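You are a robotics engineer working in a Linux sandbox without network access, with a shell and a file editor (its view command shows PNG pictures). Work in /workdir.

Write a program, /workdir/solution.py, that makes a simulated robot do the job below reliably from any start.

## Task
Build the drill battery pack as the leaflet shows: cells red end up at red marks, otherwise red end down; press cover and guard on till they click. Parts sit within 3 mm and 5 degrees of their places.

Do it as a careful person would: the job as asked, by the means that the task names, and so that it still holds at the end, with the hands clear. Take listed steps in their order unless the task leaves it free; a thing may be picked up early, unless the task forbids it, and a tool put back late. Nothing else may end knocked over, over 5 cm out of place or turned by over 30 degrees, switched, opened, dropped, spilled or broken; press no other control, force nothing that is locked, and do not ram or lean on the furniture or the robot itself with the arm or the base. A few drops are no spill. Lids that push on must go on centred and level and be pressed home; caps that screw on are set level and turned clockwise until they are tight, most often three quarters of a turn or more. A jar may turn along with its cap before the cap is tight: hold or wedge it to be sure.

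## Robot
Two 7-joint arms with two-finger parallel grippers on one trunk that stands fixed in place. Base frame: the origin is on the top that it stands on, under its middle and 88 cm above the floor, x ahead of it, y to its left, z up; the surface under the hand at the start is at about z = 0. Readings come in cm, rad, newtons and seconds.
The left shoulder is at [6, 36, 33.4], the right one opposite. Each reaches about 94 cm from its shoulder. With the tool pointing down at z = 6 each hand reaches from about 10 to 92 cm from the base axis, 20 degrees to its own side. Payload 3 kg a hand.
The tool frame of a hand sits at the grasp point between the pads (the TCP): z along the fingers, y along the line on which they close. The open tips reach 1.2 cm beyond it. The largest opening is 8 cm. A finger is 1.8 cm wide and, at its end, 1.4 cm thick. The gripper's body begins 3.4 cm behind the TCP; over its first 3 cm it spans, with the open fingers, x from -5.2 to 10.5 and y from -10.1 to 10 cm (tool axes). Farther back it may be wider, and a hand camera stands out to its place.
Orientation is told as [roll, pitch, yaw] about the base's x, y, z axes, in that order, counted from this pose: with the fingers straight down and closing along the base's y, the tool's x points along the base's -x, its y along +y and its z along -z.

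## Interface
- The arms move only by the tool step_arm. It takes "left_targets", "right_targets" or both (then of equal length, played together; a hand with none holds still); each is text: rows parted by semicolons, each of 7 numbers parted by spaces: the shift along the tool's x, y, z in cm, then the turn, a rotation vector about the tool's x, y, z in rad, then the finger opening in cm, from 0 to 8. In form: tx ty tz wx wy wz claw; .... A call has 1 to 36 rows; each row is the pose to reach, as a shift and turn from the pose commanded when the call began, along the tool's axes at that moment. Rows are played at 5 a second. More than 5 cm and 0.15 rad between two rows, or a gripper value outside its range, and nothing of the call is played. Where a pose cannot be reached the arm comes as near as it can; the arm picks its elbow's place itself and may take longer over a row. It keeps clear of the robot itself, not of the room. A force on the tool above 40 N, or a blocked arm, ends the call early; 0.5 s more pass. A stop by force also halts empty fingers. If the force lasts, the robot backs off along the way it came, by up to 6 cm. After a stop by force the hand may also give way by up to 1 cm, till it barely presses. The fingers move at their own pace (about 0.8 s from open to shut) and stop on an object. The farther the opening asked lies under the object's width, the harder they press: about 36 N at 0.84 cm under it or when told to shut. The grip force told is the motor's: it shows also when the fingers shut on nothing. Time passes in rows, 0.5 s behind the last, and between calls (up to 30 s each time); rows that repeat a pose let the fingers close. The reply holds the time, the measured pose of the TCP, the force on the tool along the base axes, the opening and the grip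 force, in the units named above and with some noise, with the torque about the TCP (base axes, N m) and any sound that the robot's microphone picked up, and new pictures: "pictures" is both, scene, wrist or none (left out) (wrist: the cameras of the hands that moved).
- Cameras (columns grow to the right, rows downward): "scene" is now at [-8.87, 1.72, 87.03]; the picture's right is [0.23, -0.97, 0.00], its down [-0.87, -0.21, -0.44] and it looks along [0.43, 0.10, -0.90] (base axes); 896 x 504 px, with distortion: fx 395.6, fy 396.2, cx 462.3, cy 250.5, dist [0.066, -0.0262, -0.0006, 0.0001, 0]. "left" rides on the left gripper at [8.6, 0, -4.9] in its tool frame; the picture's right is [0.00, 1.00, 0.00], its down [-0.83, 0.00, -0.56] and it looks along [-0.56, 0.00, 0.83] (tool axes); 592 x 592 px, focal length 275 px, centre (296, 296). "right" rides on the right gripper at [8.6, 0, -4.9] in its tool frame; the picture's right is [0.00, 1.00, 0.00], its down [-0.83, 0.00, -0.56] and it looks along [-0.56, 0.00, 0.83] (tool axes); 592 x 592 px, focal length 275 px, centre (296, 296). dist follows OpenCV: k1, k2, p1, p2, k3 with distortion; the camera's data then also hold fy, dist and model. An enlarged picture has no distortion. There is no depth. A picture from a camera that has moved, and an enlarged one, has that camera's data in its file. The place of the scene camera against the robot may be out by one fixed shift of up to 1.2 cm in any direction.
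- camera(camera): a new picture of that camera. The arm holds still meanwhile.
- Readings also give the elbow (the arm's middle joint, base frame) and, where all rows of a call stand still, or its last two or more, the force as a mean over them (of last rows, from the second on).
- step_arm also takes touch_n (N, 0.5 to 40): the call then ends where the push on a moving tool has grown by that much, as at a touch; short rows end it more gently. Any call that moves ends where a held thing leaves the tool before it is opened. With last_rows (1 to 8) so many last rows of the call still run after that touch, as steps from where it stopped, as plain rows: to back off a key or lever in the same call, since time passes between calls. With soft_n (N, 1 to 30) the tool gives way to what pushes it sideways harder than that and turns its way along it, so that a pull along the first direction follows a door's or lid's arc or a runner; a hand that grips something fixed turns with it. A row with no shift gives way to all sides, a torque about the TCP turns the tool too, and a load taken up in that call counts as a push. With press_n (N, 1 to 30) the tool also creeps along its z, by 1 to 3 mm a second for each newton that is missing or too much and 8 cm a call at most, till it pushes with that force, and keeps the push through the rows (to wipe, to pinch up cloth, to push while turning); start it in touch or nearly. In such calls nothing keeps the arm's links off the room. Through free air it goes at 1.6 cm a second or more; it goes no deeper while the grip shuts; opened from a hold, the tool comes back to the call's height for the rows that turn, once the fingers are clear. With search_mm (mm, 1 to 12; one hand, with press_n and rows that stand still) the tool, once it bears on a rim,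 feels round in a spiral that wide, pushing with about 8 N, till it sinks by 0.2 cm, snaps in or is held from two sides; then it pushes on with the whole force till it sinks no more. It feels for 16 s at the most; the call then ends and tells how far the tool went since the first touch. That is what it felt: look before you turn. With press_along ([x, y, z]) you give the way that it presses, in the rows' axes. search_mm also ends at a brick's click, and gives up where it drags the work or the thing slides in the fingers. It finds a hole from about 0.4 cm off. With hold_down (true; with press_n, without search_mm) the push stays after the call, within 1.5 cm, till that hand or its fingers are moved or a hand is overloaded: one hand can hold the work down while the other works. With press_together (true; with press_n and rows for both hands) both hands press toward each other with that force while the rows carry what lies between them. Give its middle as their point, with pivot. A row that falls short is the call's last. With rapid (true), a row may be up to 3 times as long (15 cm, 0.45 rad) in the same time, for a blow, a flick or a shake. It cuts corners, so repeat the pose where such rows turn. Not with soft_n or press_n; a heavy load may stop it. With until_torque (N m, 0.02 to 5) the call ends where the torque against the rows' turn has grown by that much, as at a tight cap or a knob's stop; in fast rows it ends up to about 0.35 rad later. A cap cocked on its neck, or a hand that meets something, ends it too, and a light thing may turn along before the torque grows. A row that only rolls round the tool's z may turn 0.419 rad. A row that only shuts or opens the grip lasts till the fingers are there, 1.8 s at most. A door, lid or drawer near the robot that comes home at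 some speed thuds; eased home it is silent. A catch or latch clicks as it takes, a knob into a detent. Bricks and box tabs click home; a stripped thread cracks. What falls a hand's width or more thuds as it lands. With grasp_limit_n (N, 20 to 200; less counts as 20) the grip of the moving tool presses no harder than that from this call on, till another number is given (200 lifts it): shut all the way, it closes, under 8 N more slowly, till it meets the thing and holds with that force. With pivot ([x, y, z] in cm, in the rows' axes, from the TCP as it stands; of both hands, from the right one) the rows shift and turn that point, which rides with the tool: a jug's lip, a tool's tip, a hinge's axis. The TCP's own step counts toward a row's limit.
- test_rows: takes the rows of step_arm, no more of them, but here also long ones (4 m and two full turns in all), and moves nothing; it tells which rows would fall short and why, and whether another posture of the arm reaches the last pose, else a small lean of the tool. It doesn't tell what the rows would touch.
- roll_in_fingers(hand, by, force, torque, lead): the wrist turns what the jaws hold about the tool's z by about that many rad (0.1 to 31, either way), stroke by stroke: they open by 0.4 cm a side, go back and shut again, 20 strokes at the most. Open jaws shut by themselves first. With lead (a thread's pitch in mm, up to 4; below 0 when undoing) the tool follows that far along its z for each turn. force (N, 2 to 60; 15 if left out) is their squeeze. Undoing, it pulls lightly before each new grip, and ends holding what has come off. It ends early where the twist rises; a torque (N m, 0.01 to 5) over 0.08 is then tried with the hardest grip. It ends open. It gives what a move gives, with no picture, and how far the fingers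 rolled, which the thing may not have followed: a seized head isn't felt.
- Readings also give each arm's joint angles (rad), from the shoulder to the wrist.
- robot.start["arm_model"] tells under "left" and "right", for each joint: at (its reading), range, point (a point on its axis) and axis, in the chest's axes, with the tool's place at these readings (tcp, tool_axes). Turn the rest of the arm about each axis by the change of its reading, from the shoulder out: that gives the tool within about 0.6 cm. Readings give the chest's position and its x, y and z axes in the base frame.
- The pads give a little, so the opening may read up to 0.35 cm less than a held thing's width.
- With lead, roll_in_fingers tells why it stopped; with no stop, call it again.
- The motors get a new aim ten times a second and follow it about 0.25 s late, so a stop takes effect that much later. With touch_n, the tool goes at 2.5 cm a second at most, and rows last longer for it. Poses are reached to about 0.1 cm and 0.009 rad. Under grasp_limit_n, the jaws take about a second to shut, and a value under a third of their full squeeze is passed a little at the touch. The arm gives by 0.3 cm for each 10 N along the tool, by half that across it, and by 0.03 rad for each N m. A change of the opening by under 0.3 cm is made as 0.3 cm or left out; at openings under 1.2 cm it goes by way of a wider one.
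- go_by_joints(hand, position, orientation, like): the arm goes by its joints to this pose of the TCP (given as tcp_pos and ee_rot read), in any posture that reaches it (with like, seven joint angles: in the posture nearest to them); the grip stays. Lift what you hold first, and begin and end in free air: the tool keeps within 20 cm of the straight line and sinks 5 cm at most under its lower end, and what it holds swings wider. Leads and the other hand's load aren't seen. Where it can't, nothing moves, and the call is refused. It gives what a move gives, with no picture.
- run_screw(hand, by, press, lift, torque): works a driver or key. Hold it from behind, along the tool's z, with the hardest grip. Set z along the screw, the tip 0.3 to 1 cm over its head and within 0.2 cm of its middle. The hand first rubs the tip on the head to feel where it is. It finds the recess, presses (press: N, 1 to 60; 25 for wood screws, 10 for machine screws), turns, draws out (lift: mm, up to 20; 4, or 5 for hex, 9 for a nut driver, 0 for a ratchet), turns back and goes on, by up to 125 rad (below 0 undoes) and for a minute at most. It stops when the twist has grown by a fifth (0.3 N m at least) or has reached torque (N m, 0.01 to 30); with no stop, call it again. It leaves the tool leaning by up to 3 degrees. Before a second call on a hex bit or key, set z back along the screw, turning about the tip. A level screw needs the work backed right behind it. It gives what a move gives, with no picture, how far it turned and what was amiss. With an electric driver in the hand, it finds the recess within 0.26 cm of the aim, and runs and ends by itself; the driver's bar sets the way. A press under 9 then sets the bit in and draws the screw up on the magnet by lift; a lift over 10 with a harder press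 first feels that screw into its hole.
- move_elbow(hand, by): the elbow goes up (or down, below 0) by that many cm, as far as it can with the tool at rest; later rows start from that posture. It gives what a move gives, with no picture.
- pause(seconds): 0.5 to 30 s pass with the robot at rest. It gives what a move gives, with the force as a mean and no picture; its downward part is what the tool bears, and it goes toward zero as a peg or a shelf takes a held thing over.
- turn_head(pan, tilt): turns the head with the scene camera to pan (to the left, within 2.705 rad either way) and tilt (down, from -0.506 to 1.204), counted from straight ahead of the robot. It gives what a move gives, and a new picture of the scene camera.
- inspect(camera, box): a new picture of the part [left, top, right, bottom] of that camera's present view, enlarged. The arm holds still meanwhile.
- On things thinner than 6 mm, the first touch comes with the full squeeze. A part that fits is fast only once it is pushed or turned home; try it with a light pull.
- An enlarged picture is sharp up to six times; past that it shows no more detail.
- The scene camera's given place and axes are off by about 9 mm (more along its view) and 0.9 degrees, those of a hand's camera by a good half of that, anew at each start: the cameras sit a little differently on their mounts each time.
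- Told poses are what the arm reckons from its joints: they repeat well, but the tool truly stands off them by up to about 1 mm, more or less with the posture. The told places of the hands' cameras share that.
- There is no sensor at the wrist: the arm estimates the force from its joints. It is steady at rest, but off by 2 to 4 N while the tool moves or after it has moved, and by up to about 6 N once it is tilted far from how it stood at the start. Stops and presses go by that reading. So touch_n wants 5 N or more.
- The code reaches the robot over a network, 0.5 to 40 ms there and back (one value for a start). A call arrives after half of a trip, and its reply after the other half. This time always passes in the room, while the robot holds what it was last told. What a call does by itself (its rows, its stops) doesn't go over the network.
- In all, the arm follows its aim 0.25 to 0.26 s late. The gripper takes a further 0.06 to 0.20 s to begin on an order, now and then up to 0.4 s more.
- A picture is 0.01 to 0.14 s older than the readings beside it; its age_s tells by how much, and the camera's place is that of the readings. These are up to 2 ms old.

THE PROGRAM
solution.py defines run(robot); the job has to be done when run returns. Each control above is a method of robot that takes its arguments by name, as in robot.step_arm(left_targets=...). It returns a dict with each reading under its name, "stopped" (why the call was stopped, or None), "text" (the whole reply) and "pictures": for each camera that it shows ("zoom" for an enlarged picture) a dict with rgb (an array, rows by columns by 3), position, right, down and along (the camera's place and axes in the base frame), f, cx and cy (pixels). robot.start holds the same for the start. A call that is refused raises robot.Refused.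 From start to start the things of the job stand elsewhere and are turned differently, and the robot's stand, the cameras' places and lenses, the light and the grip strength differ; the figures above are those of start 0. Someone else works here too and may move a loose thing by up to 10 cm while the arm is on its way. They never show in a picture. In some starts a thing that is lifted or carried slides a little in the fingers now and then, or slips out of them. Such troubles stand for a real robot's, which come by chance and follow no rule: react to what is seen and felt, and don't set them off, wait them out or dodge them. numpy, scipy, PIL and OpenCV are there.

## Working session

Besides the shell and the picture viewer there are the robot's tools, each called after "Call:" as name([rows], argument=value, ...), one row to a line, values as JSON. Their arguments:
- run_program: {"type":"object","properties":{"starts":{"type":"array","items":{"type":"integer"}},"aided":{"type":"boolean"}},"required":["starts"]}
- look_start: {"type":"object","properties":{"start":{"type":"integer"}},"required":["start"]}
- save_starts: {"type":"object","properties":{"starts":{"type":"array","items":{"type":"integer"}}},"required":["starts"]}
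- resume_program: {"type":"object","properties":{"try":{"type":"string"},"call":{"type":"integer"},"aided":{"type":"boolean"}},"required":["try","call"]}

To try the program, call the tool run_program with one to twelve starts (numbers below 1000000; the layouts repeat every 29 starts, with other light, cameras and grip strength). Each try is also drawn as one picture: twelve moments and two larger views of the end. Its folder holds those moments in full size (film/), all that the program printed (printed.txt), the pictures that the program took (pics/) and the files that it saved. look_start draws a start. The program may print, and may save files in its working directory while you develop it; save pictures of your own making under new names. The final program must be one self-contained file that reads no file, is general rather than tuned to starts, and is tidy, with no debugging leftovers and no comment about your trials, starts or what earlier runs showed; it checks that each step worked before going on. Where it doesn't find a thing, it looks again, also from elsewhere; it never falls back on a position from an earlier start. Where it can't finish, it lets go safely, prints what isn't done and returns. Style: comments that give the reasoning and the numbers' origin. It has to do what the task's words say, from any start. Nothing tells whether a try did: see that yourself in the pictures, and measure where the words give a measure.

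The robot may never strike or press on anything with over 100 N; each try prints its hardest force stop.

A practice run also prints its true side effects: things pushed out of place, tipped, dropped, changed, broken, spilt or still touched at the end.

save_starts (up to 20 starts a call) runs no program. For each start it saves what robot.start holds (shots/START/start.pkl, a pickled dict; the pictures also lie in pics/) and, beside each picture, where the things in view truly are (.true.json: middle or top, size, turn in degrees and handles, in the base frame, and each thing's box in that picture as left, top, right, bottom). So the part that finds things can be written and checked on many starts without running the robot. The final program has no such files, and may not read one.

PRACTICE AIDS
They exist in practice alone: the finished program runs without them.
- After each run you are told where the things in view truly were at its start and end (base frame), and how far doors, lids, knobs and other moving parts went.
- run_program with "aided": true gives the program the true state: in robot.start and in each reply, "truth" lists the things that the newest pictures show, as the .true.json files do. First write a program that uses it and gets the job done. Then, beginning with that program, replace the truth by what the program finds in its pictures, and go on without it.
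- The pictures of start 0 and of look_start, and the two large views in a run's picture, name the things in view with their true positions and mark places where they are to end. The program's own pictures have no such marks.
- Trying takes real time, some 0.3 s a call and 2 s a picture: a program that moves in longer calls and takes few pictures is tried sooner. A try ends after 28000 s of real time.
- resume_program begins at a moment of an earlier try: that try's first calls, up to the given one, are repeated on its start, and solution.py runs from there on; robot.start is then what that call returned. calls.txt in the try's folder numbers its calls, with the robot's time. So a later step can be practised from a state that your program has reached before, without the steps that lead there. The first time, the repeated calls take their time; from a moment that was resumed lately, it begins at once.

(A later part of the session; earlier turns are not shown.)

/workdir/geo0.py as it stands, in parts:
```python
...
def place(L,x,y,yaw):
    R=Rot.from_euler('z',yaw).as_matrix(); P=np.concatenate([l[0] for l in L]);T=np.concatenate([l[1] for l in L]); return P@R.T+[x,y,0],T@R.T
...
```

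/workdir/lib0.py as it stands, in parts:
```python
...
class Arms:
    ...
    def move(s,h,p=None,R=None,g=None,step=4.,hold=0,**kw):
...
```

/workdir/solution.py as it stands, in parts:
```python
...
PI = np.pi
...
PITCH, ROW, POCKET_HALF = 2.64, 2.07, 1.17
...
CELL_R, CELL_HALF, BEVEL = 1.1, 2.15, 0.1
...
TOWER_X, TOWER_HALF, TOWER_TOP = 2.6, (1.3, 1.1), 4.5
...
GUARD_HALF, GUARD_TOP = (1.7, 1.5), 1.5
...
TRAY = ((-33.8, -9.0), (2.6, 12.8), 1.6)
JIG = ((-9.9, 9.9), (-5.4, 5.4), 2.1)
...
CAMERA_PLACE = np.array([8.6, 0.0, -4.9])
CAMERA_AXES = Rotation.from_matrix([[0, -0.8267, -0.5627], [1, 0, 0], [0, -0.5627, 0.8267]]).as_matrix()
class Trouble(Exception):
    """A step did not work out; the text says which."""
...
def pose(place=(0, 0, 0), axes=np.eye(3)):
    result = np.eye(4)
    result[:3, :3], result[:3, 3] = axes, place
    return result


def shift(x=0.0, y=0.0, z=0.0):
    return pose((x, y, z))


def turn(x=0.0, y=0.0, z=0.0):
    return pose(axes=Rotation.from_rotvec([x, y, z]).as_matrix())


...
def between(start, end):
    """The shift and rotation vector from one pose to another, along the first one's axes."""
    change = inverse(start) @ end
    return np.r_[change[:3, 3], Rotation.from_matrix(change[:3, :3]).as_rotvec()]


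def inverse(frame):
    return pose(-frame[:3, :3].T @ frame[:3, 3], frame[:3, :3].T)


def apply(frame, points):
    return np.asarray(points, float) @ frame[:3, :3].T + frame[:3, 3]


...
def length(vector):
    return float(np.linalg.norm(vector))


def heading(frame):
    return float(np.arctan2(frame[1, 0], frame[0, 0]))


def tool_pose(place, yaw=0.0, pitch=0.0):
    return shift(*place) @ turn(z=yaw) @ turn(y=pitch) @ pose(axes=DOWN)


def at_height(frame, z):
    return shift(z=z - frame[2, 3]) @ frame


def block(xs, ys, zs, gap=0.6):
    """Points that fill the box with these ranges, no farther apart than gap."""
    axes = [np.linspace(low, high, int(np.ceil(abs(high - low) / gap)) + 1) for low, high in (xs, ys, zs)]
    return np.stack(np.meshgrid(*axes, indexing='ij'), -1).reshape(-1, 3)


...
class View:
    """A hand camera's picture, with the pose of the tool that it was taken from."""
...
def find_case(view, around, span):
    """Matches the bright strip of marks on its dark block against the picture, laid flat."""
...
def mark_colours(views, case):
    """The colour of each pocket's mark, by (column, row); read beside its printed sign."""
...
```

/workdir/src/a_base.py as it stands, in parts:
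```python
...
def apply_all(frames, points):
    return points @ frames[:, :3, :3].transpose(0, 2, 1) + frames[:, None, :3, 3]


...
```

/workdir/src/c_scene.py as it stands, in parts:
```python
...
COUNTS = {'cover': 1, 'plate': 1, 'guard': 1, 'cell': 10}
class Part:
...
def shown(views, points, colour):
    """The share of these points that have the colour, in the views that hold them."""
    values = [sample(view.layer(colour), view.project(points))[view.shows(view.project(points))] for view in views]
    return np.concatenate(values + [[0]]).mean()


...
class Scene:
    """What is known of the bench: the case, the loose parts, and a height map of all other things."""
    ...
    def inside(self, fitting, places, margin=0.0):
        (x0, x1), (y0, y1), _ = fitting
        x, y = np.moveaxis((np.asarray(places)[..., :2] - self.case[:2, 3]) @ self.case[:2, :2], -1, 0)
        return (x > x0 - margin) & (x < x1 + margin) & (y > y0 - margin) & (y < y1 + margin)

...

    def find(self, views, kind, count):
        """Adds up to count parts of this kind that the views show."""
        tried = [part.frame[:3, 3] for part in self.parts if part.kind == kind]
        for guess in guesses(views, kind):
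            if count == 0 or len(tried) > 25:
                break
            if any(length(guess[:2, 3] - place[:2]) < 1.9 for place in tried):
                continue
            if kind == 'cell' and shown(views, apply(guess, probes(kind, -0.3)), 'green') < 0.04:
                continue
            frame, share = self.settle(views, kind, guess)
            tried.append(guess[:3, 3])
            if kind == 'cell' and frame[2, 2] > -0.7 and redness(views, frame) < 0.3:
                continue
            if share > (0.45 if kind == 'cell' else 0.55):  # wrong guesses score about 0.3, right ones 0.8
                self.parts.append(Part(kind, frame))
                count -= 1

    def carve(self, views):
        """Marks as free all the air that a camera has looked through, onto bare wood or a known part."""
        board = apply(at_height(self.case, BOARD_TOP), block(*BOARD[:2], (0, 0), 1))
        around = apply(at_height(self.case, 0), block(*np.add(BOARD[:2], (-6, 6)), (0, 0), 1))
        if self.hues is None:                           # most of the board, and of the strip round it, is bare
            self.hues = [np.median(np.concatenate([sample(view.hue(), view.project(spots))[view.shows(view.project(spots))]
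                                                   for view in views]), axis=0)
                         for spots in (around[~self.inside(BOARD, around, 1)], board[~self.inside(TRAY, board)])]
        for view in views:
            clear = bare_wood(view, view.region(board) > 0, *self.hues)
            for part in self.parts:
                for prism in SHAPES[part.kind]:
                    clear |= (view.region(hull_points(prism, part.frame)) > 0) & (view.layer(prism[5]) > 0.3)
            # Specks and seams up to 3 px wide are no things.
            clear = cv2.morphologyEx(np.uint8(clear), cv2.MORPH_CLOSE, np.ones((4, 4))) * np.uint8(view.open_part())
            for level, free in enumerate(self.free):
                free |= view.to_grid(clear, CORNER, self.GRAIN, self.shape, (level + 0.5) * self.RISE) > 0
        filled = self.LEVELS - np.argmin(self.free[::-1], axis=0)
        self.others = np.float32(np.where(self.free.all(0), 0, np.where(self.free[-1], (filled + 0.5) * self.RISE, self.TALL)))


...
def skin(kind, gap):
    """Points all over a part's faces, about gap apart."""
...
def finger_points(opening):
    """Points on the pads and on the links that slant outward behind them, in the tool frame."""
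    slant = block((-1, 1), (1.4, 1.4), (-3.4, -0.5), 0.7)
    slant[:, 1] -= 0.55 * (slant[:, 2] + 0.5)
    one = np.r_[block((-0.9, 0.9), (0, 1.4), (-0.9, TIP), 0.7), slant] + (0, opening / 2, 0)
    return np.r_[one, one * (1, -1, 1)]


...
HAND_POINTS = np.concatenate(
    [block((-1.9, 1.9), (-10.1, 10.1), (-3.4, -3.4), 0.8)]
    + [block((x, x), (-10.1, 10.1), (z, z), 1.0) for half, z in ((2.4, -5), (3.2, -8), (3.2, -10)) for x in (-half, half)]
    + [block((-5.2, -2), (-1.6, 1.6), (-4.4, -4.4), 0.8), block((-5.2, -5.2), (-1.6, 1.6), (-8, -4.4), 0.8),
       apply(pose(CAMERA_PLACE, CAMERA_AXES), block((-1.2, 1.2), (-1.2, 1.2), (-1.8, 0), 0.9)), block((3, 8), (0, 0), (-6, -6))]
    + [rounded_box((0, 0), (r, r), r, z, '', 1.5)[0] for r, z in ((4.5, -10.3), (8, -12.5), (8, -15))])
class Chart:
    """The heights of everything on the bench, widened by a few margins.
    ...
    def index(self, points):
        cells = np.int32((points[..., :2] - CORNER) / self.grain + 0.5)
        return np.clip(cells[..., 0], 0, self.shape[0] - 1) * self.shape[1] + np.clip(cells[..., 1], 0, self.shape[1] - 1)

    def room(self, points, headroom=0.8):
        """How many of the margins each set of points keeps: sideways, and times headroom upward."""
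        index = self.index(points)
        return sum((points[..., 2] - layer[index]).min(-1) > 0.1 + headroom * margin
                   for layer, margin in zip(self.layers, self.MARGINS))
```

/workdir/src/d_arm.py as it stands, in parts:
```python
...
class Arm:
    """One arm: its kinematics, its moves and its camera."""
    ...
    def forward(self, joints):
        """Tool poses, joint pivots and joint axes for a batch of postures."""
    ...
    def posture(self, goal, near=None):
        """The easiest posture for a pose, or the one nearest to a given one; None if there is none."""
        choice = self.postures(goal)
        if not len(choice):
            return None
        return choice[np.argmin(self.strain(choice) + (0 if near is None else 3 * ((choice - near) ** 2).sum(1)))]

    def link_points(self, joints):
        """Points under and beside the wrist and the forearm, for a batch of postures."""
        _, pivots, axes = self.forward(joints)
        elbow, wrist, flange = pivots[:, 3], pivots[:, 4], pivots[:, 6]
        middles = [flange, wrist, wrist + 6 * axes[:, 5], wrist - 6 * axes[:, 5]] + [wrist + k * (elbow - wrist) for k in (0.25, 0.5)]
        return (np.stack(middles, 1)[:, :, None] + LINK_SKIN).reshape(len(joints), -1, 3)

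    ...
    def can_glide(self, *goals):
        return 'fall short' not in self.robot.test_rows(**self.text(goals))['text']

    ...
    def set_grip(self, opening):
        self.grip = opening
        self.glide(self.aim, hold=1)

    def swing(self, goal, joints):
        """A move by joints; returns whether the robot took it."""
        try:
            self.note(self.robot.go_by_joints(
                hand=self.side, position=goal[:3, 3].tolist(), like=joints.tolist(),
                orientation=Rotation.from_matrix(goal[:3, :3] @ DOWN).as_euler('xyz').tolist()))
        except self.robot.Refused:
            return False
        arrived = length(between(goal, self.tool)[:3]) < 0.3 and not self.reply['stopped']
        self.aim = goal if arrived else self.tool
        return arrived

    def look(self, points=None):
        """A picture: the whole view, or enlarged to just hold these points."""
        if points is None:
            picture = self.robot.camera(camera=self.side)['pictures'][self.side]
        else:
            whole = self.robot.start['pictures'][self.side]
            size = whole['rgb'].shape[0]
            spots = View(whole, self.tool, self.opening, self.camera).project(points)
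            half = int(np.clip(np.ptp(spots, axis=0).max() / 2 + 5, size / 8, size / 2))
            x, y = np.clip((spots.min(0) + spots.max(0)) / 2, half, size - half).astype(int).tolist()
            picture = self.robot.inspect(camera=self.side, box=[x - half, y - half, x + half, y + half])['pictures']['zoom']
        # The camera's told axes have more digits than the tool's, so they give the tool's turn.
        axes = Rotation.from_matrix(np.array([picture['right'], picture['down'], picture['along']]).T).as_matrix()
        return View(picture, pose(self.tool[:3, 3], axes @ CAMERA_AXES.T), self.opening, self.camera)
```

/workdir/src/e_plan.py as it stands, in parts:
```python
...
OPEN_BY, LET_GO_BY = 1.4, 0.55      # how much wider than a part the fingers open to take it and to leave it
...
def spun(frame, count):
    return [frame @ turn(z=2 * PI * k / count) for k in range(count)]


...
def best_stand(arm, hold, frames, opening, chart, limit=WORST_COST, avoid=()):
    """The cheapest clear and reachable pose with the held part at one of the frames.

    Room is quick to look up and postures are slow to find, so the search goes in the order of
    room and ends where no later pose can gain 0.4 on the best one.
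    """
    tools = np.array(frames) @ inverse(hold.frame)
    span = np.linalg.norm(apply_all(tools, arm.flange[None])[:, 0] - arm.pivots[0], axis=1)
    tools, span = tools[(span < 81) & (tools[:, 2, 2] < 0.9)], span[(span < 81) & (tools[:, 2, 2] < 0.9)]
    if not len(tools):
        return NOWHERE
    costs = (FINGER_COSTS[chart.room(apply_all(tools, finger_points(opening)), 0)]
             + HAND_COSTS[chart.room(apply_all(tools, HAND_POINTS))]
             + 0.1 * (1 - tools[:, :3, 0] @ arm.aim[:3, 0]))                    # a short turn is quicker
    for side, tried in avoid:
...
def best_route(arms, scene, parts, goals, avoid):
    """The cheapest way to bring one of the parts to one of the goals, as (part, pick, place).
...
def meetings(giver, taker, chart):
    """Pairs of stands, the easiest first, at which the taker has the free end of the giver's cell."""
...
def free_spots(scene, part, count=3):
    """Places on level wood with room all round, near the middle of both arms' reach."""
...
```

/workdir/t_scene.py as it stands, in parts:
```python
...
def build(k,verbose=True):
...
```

View /workdir/tmp/a.png

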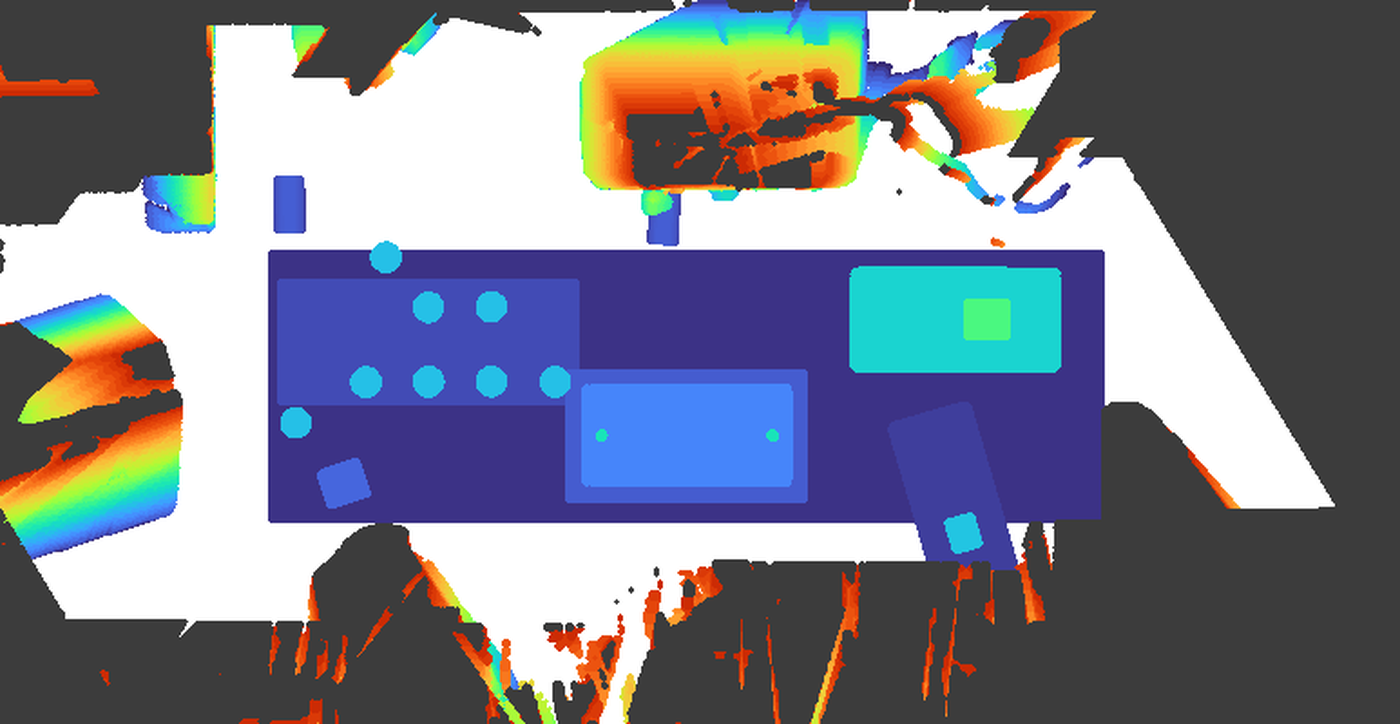

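```bash
cd /workdir && python - <<'E'
s=open('src/c_scene.py').read()
s=s.replace('''        self.others = np.float32(np.where(self.free.all(0), 0, np.where(self.free[-1], (filled + 0.5) * self.RISE, self.TALL)))
''','''        heights = np.where(self.free.all(0), 0, np.where(self.free[-1], (filled + 0.5) * self.RISE, self.TALL))
        self.others = cv2.morphologyEx(np.float32(heights), cv2.MORPH_OPEN, np.ones((5, 5)))    # nor are needles
''')
s=s.replace("clear = cv2.morphologyEx(np.uint8(clear), cv2.MORPH_CLOSE, np.ones((4, 4)))","clear = cv2.morphologyEx(np.uint8(clear), cv2.MORPH_CLOSE, np.ones((5, 5)))").replace("up to 3 px wide","up to 4 px wide")
open('src/c_scene.py','w').write(s)
s=open('src/e_plan.py').read()
s=s.replace("tools = np.array(frames) @ inverse(hold.frame)","tools = np.reshape(frames, (-1, 4, 4)) @ inverse(hold.frame)")
open('src/e_plan.py','w').write(s)
E
cat > src/f_job.py <<'E'


# ---------------------------------------------------------------- the job

# Heights of the parts' frames in the finished pack, over the case's top face.
SEATS = {'cell': 0.15, 'plate': 2.3, 'cover': -1.1, 'guard': 6.1}
# How far above its seat a part is still clear of all that it goes into or over.
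ENTRIES = {'cell': 6.0, 'plate': 1.6, 'cover': 8.6, 'guard': 1.5}

# Where the hands look from: x and y from the case's middle, z, yaw, pitch. Close-ups of the case
# from three sides calibrate the camera; wide views from both long sides of the board show the parts.
FIRST_LOOKS = {'left': [(38, 19, 28, 0, 0.4), (38, 5, 34, 0, 0.4), (38, 32, 38, 0, 0.4)],
               'right': [(36, 2, 30, 0, 0.3), (36, -15, 34, 0, 0.3), (36, 20, 34, 0, 0.3)]}
CLOSE_UPS = {'left': [(9, -5, 17, 0, 0.5), (6, -6, 20, -PI / 2, 0), (7, -3, 20, -PI, 0)],
             'right': [(6, -7, 14, 0, 0.6), (3.6, 0.4, 16, PI / 2, 0), (-0.8, 0, 16, PI, 0)]}
WIDE_VIEWS = {'left': [(13, 24, 34, -PI, 0.1), (10, 34, 38, -0.7 * PI, 0.2), (8, 28, 36, 0, 0.4), (1, 27, 46, 0, 0.45)],
              'right': [(13, 13, 30, PI, 0.1), (11.5, -5, 30, PI, 0), (10, -24, 30, PI, 0), (0, -22, 38, 0, 0.45),
                        (-2, 8, 38, 0, 0.45)]}


class Lost(Trouble):
    """A part is not where it was thought to be."""


class Job:
    def __init__(self, robot):
        self.robot = robot
        self.arms = self.right, self.left = Arm(robot, 'right'), Arm(robot, 'left')
        self.scene, self.red_up = None, {}
        self.done = {}                                  # the parts in the pack, by pocket or by kind
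        self.avoid = []                                 # grips that went wrong

    def other(self, arm):
        return self.left if arm is self.right else self.right

    # -- getting about

    def glide(self, arm, *goals, **options):
        arrived = arm.glide(*goals, **options)
        self.check_load(arm)
        return arrived

    def check_load(self, arm):
        if arm.load and arm.opening < arm.hold.width - 0.7:
            part, arm.load = arm.load, None
            self.scene.parts.remove(part)
            raise Lost(f'the {part.kind} slipped out of the {arm.side} hand')

    def outfit(self, arm):
        """Points on a hand and on its load, in the tool frame."""
        load = [apply(arm.hold.frame, skin(arm.load.kind, 0.8))] if arm.load else []
        return np.concatenate([HAND_POINTS, finger_points(arm.grip if not load else arm.hold.width)] + load)

    def travel(self, arm, goal, joints=None):
        """Lifts the hand, swings it over at the lowest height that is clear, and leaves it above the goal."""
        other, points = self.other(arm), self.outfit(arm)
        chart = Chart(self.scene, [arm.load, other.load]) if self.scene else None
        beside = cKDTree(apply(other.tool, self.outfit(other)))
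        refused = set()
        for needed, height in product((4, 2), (16, 22, 30, 40)):
            start, end = (at_height(each, max(each[2, 3], height)) for each in (arm.aim, goal))
            first, last = arm.posture(start, arm.joints), arm.posture(end, joints)
            if first is None or last is None or height in refused:
                continue
            path = np.linspace(first, last, 3 + int(14 * abs(last - first).max()))
            swept = apply_all(arm.forward(path)[0], points)
            if chart and min(chart.room(swept).min(), chart.room(arm.link_points(path)).min() + 3) < needed:
                continue
            if beside.query(swept.reshape(-1, 3), distance_upper_bound=2)[0].min() < 2:
                continue
            arm.parked = False
            if start[2, 3] > arm.aim[2, 3] + 0.3 and not self.glide(arm, start, pace=4):
                raise Trouble(f'the {arm.side} hand was stopped on its way up')
            arrived = arm.swing(end, last)
            self.check_load(arm)
            if arrived:
                return
            if arrived is not None:
                raise Trouble(f'the {arm.side} hand was stopped on its way')
            refused.add(height)
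        raise Trouble(f'the {arm.side} hand has no clear way')

    def park(self, arm):
        """Takes an arm high up and out to its own side."""
        if not arm.parked:
            self.travel(arm, tool_pose((28, 1.55 * arm.pivots[0, 1], 48)))
            arm.parked = True

    # -- looking

    def visit(self, arm, spot, origin=(0, 0)):
        """Goes to a looking place; returns whether it could."""
        x, y, z, yaw, pitch = spot
        goal = tool_pose((origin[0] + x, origin[1] + y, z), yaw, pitch)
        try:
            self.travel(arm, goal)
        except Trouble:
            return False
        return True

    def calibrate(self, arm):
        """Finds the case, and from it the camera's mount and white balance. Returns the first wide view."""
        views, sightings = [], []
        case = None
        for spot in FIRST_LOOKS[arm.side]:
            if case is None and self.visit(arm, spot):
                views = [arm.look()]
                case = find_case(views[0], (spot[0] - 6, spot[1]), 30)
        if case is None:
            raise Trouble('the case is nowhere to be seen')
        for spot in [None] + CLOSE_UPS[arm.side]:
            if spot:
                if not self.visit(arm, spot, case[:2, 3]):
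                    continue
                views.append(arm.look(apply(case, block((-9, 9), (-5, 5), (0, 0), 20))))
            rough = find_case(views[-1], case[:2, 3], 10)
            if rough is not None:
                seen, share = fit_part(views[-1:], 'case', rough, [1, 1, 1, 0.1, 0.1, 0.1], (0.5, 0.25, 0.12, 0.08))
                sightings.append((views[-1], inverse(views[-1].frame) @ seen))
                case, miss = calibrate(arm.camera, sightings)
        if len(sightings) < 3 or miss > 0.2:
            raise Trouble(f'the {arm.side} camera could not be calibrated')
        arm.case = case
        colours = mark_colours(views[1:], case)
        self.red_up = {pocket: green < 0.6 * red for pocket, (red, green, _) in colours.items()}
        white = np.median([colour for pocket, colour in colours.items() if not self.red_up[pocket]], axis=0)
        arm.camera.balance = np.float32(white.mean() / white)
        return views[0]

    def look_around(self, arm, lift=0):
        self.park(self.other(arm))
        return [arm.look() for x, y, z, yaw, pitch in WIDE_VIEWS[arm.side]
                if self.visit(arm, (x, y, z + lift, yaw, pitch), arm.case[:2, 3])]

    def survey(self):
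        """The first look at everything. The start pictures count too."""
        views = [arm.view(self.robot.start['pictures'][arm.side]) for arm in self.arms]
        for arm in (self.left, self.right):
            self.park(self.other(arm))
            views += [self.calibrate(arm)] + self.look_around(arm)
        self.scene = Scene(self.right.case)
        self.find_parts(views)

    def find_parts(self, views):
        """Finds all loose parts anew; returns whether none is missing."""
        scene = self.scene
        scene.parts = []
        for kind, count in COUNTS.items():
            scene.find(views, kind, count - sum(part.kind == kind for part in scene.packed))
        scene.carve(views)
        return len(scene.parts) + len(scene.packed) == sum(COUNTS.values())

    def look_again(self, lift):
        views = []
        for arm in sorted(self.arms, key=lambda arm: arm.parked):
            views += self.look_around(arm, lift)
            if self.find_parts(views):
                break

    def find_held(self, viewer, holder):
        """Measures where the holder's part sits in its fingers, for it may have slid."""
        kind, expected = holder.load.kind, holder.tool @ holder.hold.frame
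        points = apply(expected, skin(kind, 0.8))
        view = viewer.look(np.r_[points + 0.8, points - 0.8])
        best = (expected, 0.0)
        for slide in (np.eye(4), shift(z=0.7), turn(y=0.25), turn(y=-0.25), shift(x=0.7), shift(x=-0.7)):
            if best[1] < 0.7:                           # the pads leave it free only to move along their faces
                fit = fit_part([view], kind, holder.tool @ slide @ holder.hold.frame, [0.5, 0.08, 0.5, 0.01, 0.2, 0.01],
                               (0.6, 0.3, 0.15, 0.08), holder.tool[:3, :3])
                best = max(best, fit, key=lambda each: each[1])
        if best[1] < 0.4:
            raise Trouble(f'the {kind} cannot be made out in the {holder.side} hand')
        holder.hold = holder.hold._replace(frame=inverse(holder.tool) @ best[0])

    # -- taking and leaving

    def pick(self, part, stand):
        """Looks at a part from just above, in case it has been moved, and takes it."""
        arm, hold = stand.arm, stand.hold
        self.park(self.other(arm))
        self.travel(arm, shift(z=6) @ stand.tool, stand.joints)
        arm.grip = hold.width + OPEN_BY
        if not self.glide(arm, shift(z=6) @ stand.tool, hold=1):
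            raise Trouble(f'the {arm.side} hand did not get above the {part.kind}')
        view = arm.look()
        frame, share = self.scene.refit(view, part)
        if share < 0.4 or length(frame[:3, 3] - part.frame[:3, 3]) > 0.9:
            raise Lost(f'the {part.kind} is not where it was')
        taken = frame @ inverse(part.frame) @ stand.tool @ hold.frame
        part.frame = frame
        self.scene.carve([view])
        stand = best_stand(arm, hold, [taken], arm.grip, Chart(self.scene))
        if not stand.arm or not arm.can_glide(shift(z=5) @ stand.tool, stand.tool):
            raise Trouble(f'there is no room to take the {part.kind} this way')
        if not self.glide(arm, shift(z=5) @ stand.tool, stand.tool, pace=1, hold=1, touch_n=8):
            raise Lost(f'the {arm.side} hand touched something on its way to the {part.kind}')
        self.grasp(arm, part, hold)

    def grasp(self, arm, part, hold):
        arm.set_grip(0)
        if part.kind == 'guard' and abs(arm.opening - hold.width) > 0.22:
            # Its sides differ by only 0.4, so the fingers tell better than a picture which they have.
            hold = hold._replace(frame=hold.frame @ turn(z=PI / 2), width=2 * sum(GUARD_HALF) - hold.width)
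        if not -0.4 < arm.opening - hold.width < 0.2:
            arm.set_grip(hold.width + OPEN_BY)
            raise Lost(f'the {arm.side} hand did not get hold of the {part.kind}')
        arm.load, arm.hold = part, hold

    def let_go(self, arm, retreat, by=LET_GO_BY):
        part, arm.load = arm.load, None
        part.frame = arm.tool @ arm.hold.frame
        arm.set_grip(arm.hold.width + by)
        if not arm.glide(retreat, pace=2):
            raise Trouble(f'the {arm.side} hand did not get clear of the {part.kind}')

    def hand_over(self, giver):
        """Passes a cell to the other hand, which takes it by its free end."""
        taker, part = self.other(giver), giver.load
        for give, take in meetings(giver, taker, Chart(self.scene, [part]))[:4]:
            try:
                self.park(taker)
                self.travel(giver, give.tool, give.joints)
                self.travel(taker, take.tool @ shift(z=-7), take.joints)
                break
            except Lost:
                raise
            except Trouble:
                continue
        else:
            raise Trouble('the hands cannot meet')
        taker.grip = 2 * CELL_R + OPEN_BY
        if not (self.glide(giver, give.tool) and taker.glide(take.tool @ shift(z=-4), hold=1)):
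            raise Trouble('the hands did not meet')
        planned = giver.tool @ giver.hold.frame
        self.find_held(taker, giver)
        tool = giver.tool @ giver.hold.frame @ inverse(planned) @ giver.tool @ inverse(give.tool) @ take.tool
        if not taker.glide(tool @ shift(z=-3), tool, pace=0.6, hold=1, touch_n=8):
            taker.glide(tool @ shift(z=-7))
            raise Trouble('the taking hand touched something')
        self.grasp(taker, part, take.hold)
        self.let_go(giver, giver.aim @ shift(z=-7), OPEN_BY)
        self.park(giver)

    def bring_above(self, arm, goals, clear):
        """Carries the load over the best of the goals and returns the tool's pose for setting it there."""
        def plan():
            stand = best_stand(arm, arm.hold, goals, arm.hold.width + LET_GO_BY / 2, Chart(self.scene, [arm.load]))
            if not stand.arm:
                raise Trouble(f'the {arm.side} hand has no room to set the {arm.load.kind} down')
            return stand

        stand = plan()
        self.travel(arm, shift(z=clear) @ stand.tool, stand.joints)
        self.find_held(arm, arm)
        goals = [stand.tool @ stand.hold.frame]
        stand = plan()
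        if not self.glide(arm, at_height(stand.tool, arm.aim[2, 3]), shift(z=clear) @ stand.tool):
            raise Trouble(f'the {arm.side} hand did not get the {arm.load.kind} above its place')
        return stand.tool

    def set_aside(self, arm, goals):
        """Stands the load on bare wood."""
        tool = self.bring_above(arm, goals, 3)
        self.glide(arm, shift(z=-0.1) @ tool, pace=0.4, touch_n=8)
        if arm.tool[2, 3] > tool[2, 3] + 0.5:
            raise Trouble(f'the {arm.load.kind} met something before it stood')
        self.let_go(arm, shift(z=5) @ arm.aim, OPEN_BY)

    def seats(self, case, step):
        """The poses that finish a step."""
        if step in self.red_up:
            column, row = step
            return spun(case @ shift(column * PITCH, row * ROW, SEATS['cell']) @ turn(x=0 if self.red_up[step] else PI), 4)
        if step == 'guard':
            return spun(case @ shift(TOWER_X, 0, SEATS[step]), 2)
        return [case @ shift(z=SEATS[step])]

    def fit_in(self, arm, step):
        """Lowers the load into its seat by touch, feeling for the way in where it catches."""
        part = arm.load
        tool = self.bring_above(arm, self.seats(arm.case, step), ENTRIES[part.kind])
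        self.glide(arm, shift(z=-0.15) @ tool, pace=0.45, touch_n=8)
        print('   down', part.kind, np.round(between(tool, arm.tool), 3), arm.force, arm.reply['stopped'])
        if arm.tool[2, 3] > tool[2, 3] + 0.3:
            raise Trouble(f'the {part.kind} does not go in')
        self.let_go(arm, at_height(arm.aim, max(16, arm.aim[2, 3] + 4)))
        self.scene.parts.remove(part)
        self.scene.packed.append(part)
        self.done[step] = part

    # -- the steps

    def fetch(self, part, pick, place):
        self.avoid.append((pick.arm.side, pick.tool))
        self.pick(part, pick)
        if place.arm is not pick.arm:
            self.hand_over(pick.arm)
        self.avoid.pop()

    def do(self, step):
        """Puts one part into the pack; a part that cannot get there as it lies is first set down better."""
        kind = 'cell' if step in self.red_up else step
        for _ in range(3):
            parts = [part for part in self.scene.parts if part.kind == kind]
            if not parts:
                raise Lost(f'there is no {kind} to be seen')
            # The guard is too small to show its lean in the fingers, so it is only taken from level.
            leaning = kind == 'guard' and parts[0].frame[2, 2] < 0.997
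            route = None if leaning else best_route(self.arms, self.scene, parts, self.seats(self.scene.case, step), self.avoid)
            if route:
                self.fetch(*route)
                return self.fit_in(route[2].arm, step)
            spots = free_spots(self.scene, parts[0])
            route = best_route(self.arms, self.scene, parts, spots, self.avoid)
            if not route:
                raise Lost(f'no hand can take the {kind}')
            self.fetch(*route)
            self.set_aside(route[2].arm, spots)
        raise Trouble(f'the {kind} cannot be brought to the pack')

    def run(self):
        self.survey()
        back = int(np.sign(self.scene.case[0, 1]))      # the row that is farther from the robot
        steps = [(column, row) for row in (back, -back) for column in range(-2, 3)] + ['plate', 'cover', 'guard']
        for step in steps:
            for attempt in range(4):
                try:
                    self.do(step)
                    break
                except Trouble as trouble:
                    print(step, trouble)
                    for arm in self.arms:
                        if arm.load:
                            self.set_aside(arm, free_spots(self.scene, arm.load))
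                    if isinstance(trouble, Lost):
                        self.look_again(3 * attempt)
            else:
                return


def run(robot):
    Job(robot).run()
E
python - <<'E'
s=open('/workdir/src/d_arm.py').read()
old=s[s.index("        # The camera's told axes have more digits"):]
s=s.replace(old,'''        return self.view(picture)

    def view(self, picture):
        # The camera's told axes have more digits than the tool's, so they give the tool's turn.
        axes = Rotation.from_matrix(np.array([picture['right'], picture['down'], picture['along']]).T).as_matrix()
        return View(picture, pose(self.tool[:3, 3], axes @ CAMERA_AXES.T), self.opening, self.camera)
''')
s=s.replace('''        """A move by joints; returns whether the robot took it."""''','''        """A move by joints. Returns whether the tool got there, or None if the robot refused the move."""''')
s=s.replace('''        except self.robot.Refused:
            return False''','''        except self.robot.Refused:
            return None''')
open('/workdir/src/d_arm.py','w').write(s)
s=open('/workdir/src/c_scene.py').read()
s=s.replace('''    def find(self, views, kind, count):''','''    def refit(self, view, part):
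        """Fits a known part to one close view; what rests level keeps its height."""
        level = part.upright if part.kind == 'cell' else part.frame[2, 2] > 0.9998
        floor = TRAY[2] + 0.3 if part.kind == 'cell' and level and self.inside(TRAY, part.frame[:3, 3]) else -9
        spread = [0.4, 0.4, 0.03, 0.004, 0.004, 0.1] if level else [0.4, 0.4, 0.12, 0.04, 0.04, 0.1]
        return fit_part([view], part.kind, part.frame, spread, (0.6, 0.3, 0.15, 0.1), floor=floor)

    def find(self, views, kind, count):''')
s=s.replace('''            if kind == 'cell' and shown(''','''            if self.inside(JIG, guess[:3, 3], -1):      # that is the pack itself
                continue
            if kind == 'cell' and shown(''')
open('/workdir/src/c_scene.py','w').write(s)
E
cat > src/dev_hooks.py <<'E'


# ======== dev hooks
import pickle, time, traceback
np.set_printoptions(precision=3, suppress=True, linewidth=200)
LOG = open('log.txt', 'w')
def log(*a): print(*a, file=LOG, flush=True)
def pk(v): return (dict(rgb=v.raw, f=v.focal, cx=v.centre[0]+.5, cy=v.centre[1]+.5), v.tool, v.opening, v.camera.mount, v.camera.balance)
class Spy:
    def __init__(s, r): s.r, s.n, s.t, s.pics = r, 0, 0, 0
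    def __getattr__(s, name):
        a = getattr(s.r, name)
        if name in ('start', 'Refused'): return a
        def f(**k):
            s.n += 1
            try: r = a(**k)
            except s.r.Refused as e:
                log('  #%d %s REFUSED %s' % (s.n, name, str(e)[:300])); raise
            s.t = r.get('time', s.t)
            odd = [l for l in r['text'].split('\n') if not l.startswith(('left_', 'right_', 'time', 'chest', 'head', 'truth', 'left joints allow', 'right joints allow', 'hardest', 'stops so far', 'every row'))]
            if name in ('step_arm', 'go_by_joints'):
                h = k.get('hand') or ('left' if 'left_targets' in k else 'right')
                log('  #%d %.1f %s %s' % (s.n, s.t, name[:4], h[0]), np.round(r[h+'_tcp_pos'], 2), 'o%.2f' % r[h+'_opening'], 'F', r[h+'_contact_force'], 'q', np.round(r[h+'_joint angles'], 1), {x: y for x, y in k.items() if x.endswith(('_n', '_mm'))} or '', ' | '.join(odd)[:330])
            elif name == 'test_rows' and odd: log('  #%d' % s.n, name, ' | '.join(odd)[:200])
            elif name != 'test_rows': log('  #%d %s' % (s.n, name))
            return r
        return f
def wrap(cls, name, before=None, after=None):
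    old = getattr(cls, name)
    def f(s, *a, **k):
        if before: before(s, *a)
        r = old(s, *a, **k)
        if after: after(s, r, *a)
        return r
    setattr(cls, name, f)
def d_stand(s): return '%s c%.1f tilt%.2f yaw%.0f' % (s.arm.side[0], s.cost, np.arccos(np.clip(-s.tool[2, 2], -1, 1)), np.degrees(np.arctan2(-s.tool[1, 0], -s.tool[0, 0])))
def dump(job):
    st = dict(arms=[dict(mount=a.camera.mount, balance=a.camera.balance, case=a.case, parked=a.parked) for a in job.arms], red_up=job.red_up, hues=job.scene.hues, others=job.scene.others,
              parts=[(p.kind, p.frame) for p in job.scene.parts], done={k: (p.kind, p.frame) for k, p in job.done.items()}, free=np.packbits(job.scene.free))
    pickle.dump(st, open('state%03d.pkl' % job.robot.n, 'wb'))
wrap(Job, 'do', lambda s, step: (log('STEP', step, 'after call', s.robot.n, 'cpu %.0f' % time.process_time()), dump(s) if step in ((-2, 1), 'plate', 'cover', 'guard') else 0))
wrap(Job, 'fetch', lambda s, part, pick, place: log(' route', part.kind, part.frame[:3, 3], part.frame[:3, 2].round(2), d_stand(pick), '->', d_stand(place)))
wrap(Job, 'find_parts', lambda s, views: pickle.dump([pk(v) for v in views], open('views%03d.pkl' % s.robot.n, 'wb')), lambda s, r, views: log(' found', r, [(p.kind[:2], *p.frame[:2, 3].round(1).tolist(), round(float(p.frame[2, 2]), 2)) for p in s.scene.parts]))
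wrap(Job, 'calibrate', None, lambda s, r, arm: log(' cal', arm.side, arm.case[:3, 3], heading(arm.case), between(pose(CAMERA_PLACE, CAMERA_AXES), arm.camera.mount)))
wrap(Scene, 'refit', None, lambda s, r, view, part: log('  refit %.2f' % r[1], r[0][:3, 3]-part.frame[:3, 3], between(part.frame, r[0])[3:]))
_fit = fit_part
LAST = {}
def fit_part(views, kind, *a, **k):
    r = _fit(views, kind, *a, **k); LAST['share'] = r[1]; LAST['view'] = views[-1]; return r
def _held_before(s, viewer, holder): LAST['hold'] = holder.hold.frame
def _held(s, r, viewer, holder):
    log('  held %.2f' % LAST['share'], holder.hold.frame[:3, 3]-LAST['hold'][:3, 3], Rotation.from_matrix(holder.hold.frame[:3, :3]@LAST['hold'][:3, :3].T).as_rotvec())
    if holder.load.kind != 'cell' or LAST['share'] < .75: pickle.dump((pk(LAST['view']), holder.load.kind, holder.tool@holder.hold.frame), open('held%03d.pkl' % s.robot.n, 'wb'))
wrap(Job, 'find_held', _held_before, _held)
_init = Trouble.__init__
def _tr(s, *a): log(' TROUBLE', *a); Exception.__init__(s, *a)
Trouble.__init__ = _tr
STATE = None
def restore(job, st):
    for a, e in zip(job.arms, st['arms']): a.camera.mount, a.camera.balance, a.case, a.parked = e['mount'], e['balance'], e['case'], e['parked']
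    sc = job.scene = Scene(job.right.case); job.red_up = st['red_up']; sc.hues, sc.others = st['hues'], st['others']
    sc.free = np.unpackbits(st['free'])[:sc.free.size].reshape(sc.free.shape).astype(bool)
    sc.parts = [Part(*p) for p in st['parts']]; job.done = {k: Part(*p) for k, p in st['done'].items()}; sc.packed = list(job.done.values())
_run = run
def run(robot):
    try: _run(Spy(robot))
    except Exception: log(traceback.format_exc()); raise
    log('END cpu %.0f' % time.process_time())
E
cat > build.sh <<'E'
#!/bin/bash
# build.sh [dev files...] ; no argument = final
cd /workdir; cat src/[a-f]_*.py "$@" > solution.py; python -c "import ast;ast.parse(open('solution.py').read())"; wc -l solution.py
E
chmod +x build.sh; ./build.sh src/dev_hooks.py; python -m pyflakes solution.py 2>&1 | head
```

```text
1447 solution.py
python3.13: No module named pyflakes
```

```bash
cd /workdir && wc -l src/*.py && cat build.sh && cat src/a_base.py
```

```text
  123 src/a_base.py
  341 src/b_view.py
  238 src/c_scene.py
  176 src/d_arm.py
   21 src/dev_common.py
   68 src/dev_hooks.py
   33 src/dev_survey.py
   44 src/dev_x1.py
   68 src/dev_x2.py
  159 src/e_plan.py
  342 src/f_job.py
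 1613 total
#!/bin/bash
# build.sh [dev files...] ; no argument = final
cd /workdir; cat src/[a-f]_*.py "$@" > solution.py; python -c "import ast;ast.parse(open('solution.py').read())"; wc -l solution.py
"""Build the drill battery pack: back row, front row, link plate, cover, guard.

Lengths are in cm and angles in rad; a pose is a 4 x 4 matrix in the base frame.
All measuring is done with the hand cameras, which are first calibrated on the case.
"""
from collections import namedtuple
from functools import lru_cache
from itertools import product

import cv2
import numpy as np
from scipy import ndimage
from scipy.optimize import least_squares
from scipy.spatial import cKDTree
from scipy.spatial.transform import Rotation

PI = np.pi

# Sizes of the parts, measured by fitting outlines to calibrated pictures. "Half" sizes run from
# the middle. A part's frame lies in the middle of its underside, with x along its length and
# pointing to the end with the tower. The case's frame lies in its top face, the cell's in its
# middle with z pointing to the red end.
BOARD_TOP = 0.9                     # the job board's thickness; the bench is z = 0
CASE_TOP, CASE_HALF = 3.3, (8.2, 3.8)
PITCH, ROW, POCKET_HALF = 2.64, 2.07, 1.17
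MARK_HALF = (1.14, 0.863)           # a red and a white mark together
PIN_X, PIN_TOP = 7.1, 3.3
CELL_R, CELL_HALF, BEVEL = 1.1, 2.15, 0.1
BAND, CONTACT_R = 1.29, (0.88, 0.45)  # where the red starts; the contacts on the green and the red end
PLATE_HALF, PLATE_THICK, HOLE_R = (7.7, 3.4), 0.3, 0.35
TOWER_X, TOWER_HALF, TOWER_TOP = 2.6, (1.3, 1.1), 4.5
COVER_HALF, COVER_TOP = (8.55, 4.15), 5.0
CHIMNEY_HALF, CHIMNEY_BORE, CHIMNEY_TOP = (1.7, 1.5), (1.4, 1.2), 7.2
GUARD_HALF, GUARD_TOP = (1.7, 1.5), 1.5

# Each part as upright prisms: middle (x), half size, corner radius, bottom, top, colour.
SHAPES = {
    'cell': [(0, (CELL_R, CELL_R), CELL_R, -CELL_HALF, CELL_HALF, 'cell')],
    'plate': [(0, PLATE_HALF, 0.43, 0, PLATE_THICK, 'blue'), (TOWER_X, TOWER_HALF, 0.05, PLATE_THICK, TOWER_TOP, 'dark')],
    'cover': [(0, COVER_HALF, 0.52, 0, COVER_TOP, 'red'), (TOWER_X, CHIMNEY_HALF, 0.05, COVER_TOP, CHIMNEY_TOP, 'red')],
    'guard': [(0, GUARD_HALF, 0.1, 0, GUARD_TOP, 'yellow')],
    'case': [(0, (8.5, 4.1), 0.4, -2.4, 0, 'dark')] + [(x, (0.3, 0.3), 0.3, 0, PIN_TOP, 'dark') for x in (-PIN_X, PIN_X)],
}
# The wooden fittings in the case's frame: x range, y range and top above the bench.
BOARD = ((-34.5, 34.5), (-7.1, 15.2), BOARD_TOP)
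TRAY = ((-33.8, -9.0), (2.6, 12.8), 1.6)
JIG = ((-9.9, 9.9), (-5.4, 5.4), 2.1)

# The hand, from the robot's data sheet.
TIP = 1.2                           # the fingertips reach this far beyond the TCP
DOWN = np.diag([-1.0, 1.0, -1.0])   # the tool's axes at roll, pitch, yaw = 0
CAMERA_PLACE = np.array([8.6, 0.0, -4.9])
CAMERA_AXES = Rotation.from_matrix([[0, -0.8267, -0.5627], [1, 0, 0], [0, -0.5627, 0.8267]]).as_matrix()


class Trouble(Exception):
    """A step did not work out; the text says which."""


# ---------------------------------------------------------------- geometry

def pose(place=(0, 0, 0), axes=np.eye(3)):
    result = np.eye(4)
    result[:3, :3], result[:3, 3] = axes, place
    return result


def shift(x=0.0, y=0.0, z=0.0):
    return pose((x, y, z))


def turn(x=0.0, y=0.0, z=0.0):
    return pose(axes=Rotation.from_rotvec([x, y, z]).as_matrix())


def step(six):
    """The pose made of a shift and a rotation vector."""
    return pose(six[:3], cv2.Rodrigues(np.array(six[3:6], float))[0])


def between(start, end):
    """The shift and rotation vector from one pose to another, along the first one's axes."""
    change = inverse(start) @ end
    return np.r_[change[:3, 3], Rotation.from_matrix(change[:3, :3]).as_rotvec()]


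def inverse(frame):
    return pose(-frame[:3, :3].T @ frame[:3, 3], frame[:3, :3].T)


def apply(frame, points):
    return np.asarray(points, float) @ frame[:3, :3].T + frame[:3, 3]


def apply_all(frames, points):
    return points @ frames[:, :3, :3].transpose(0, 2, 1) + frames[:, None, :3, 3]


def unit(vector):
    return vector / np.maximum(np.linalg.norm(vector, axis=-1, keepdims=True), 1e-9)


def length(vector):
    return float(np.linalg.norm(vector))


def heading(frame):
    return float(np.arctan2(frame[1, 0], frame[0, 0]))


def tool_pose(place, yaw=0.0, pitch=0.0):
    return shift(*place) @ turn(z=yaw) @ turn(y=pitch) @ pose(axes=DOWN)


def at_height(frame, z):
    return shift(z=z - frame[2, 3]) @ frame


def block(xs, ys, zs, gap=0.6):
    """Points that fill the box with these ranges, no farther apart than gap."""
    axes = [np.linspace(low, high, int(np.ceil(abs(high - low) / gap)) + 1) for low, high in (xs, ys, zs)]
    return np.stack(np.meshgrid(*axes, indexing='ij'), -1).reshape(-1, 3)
```

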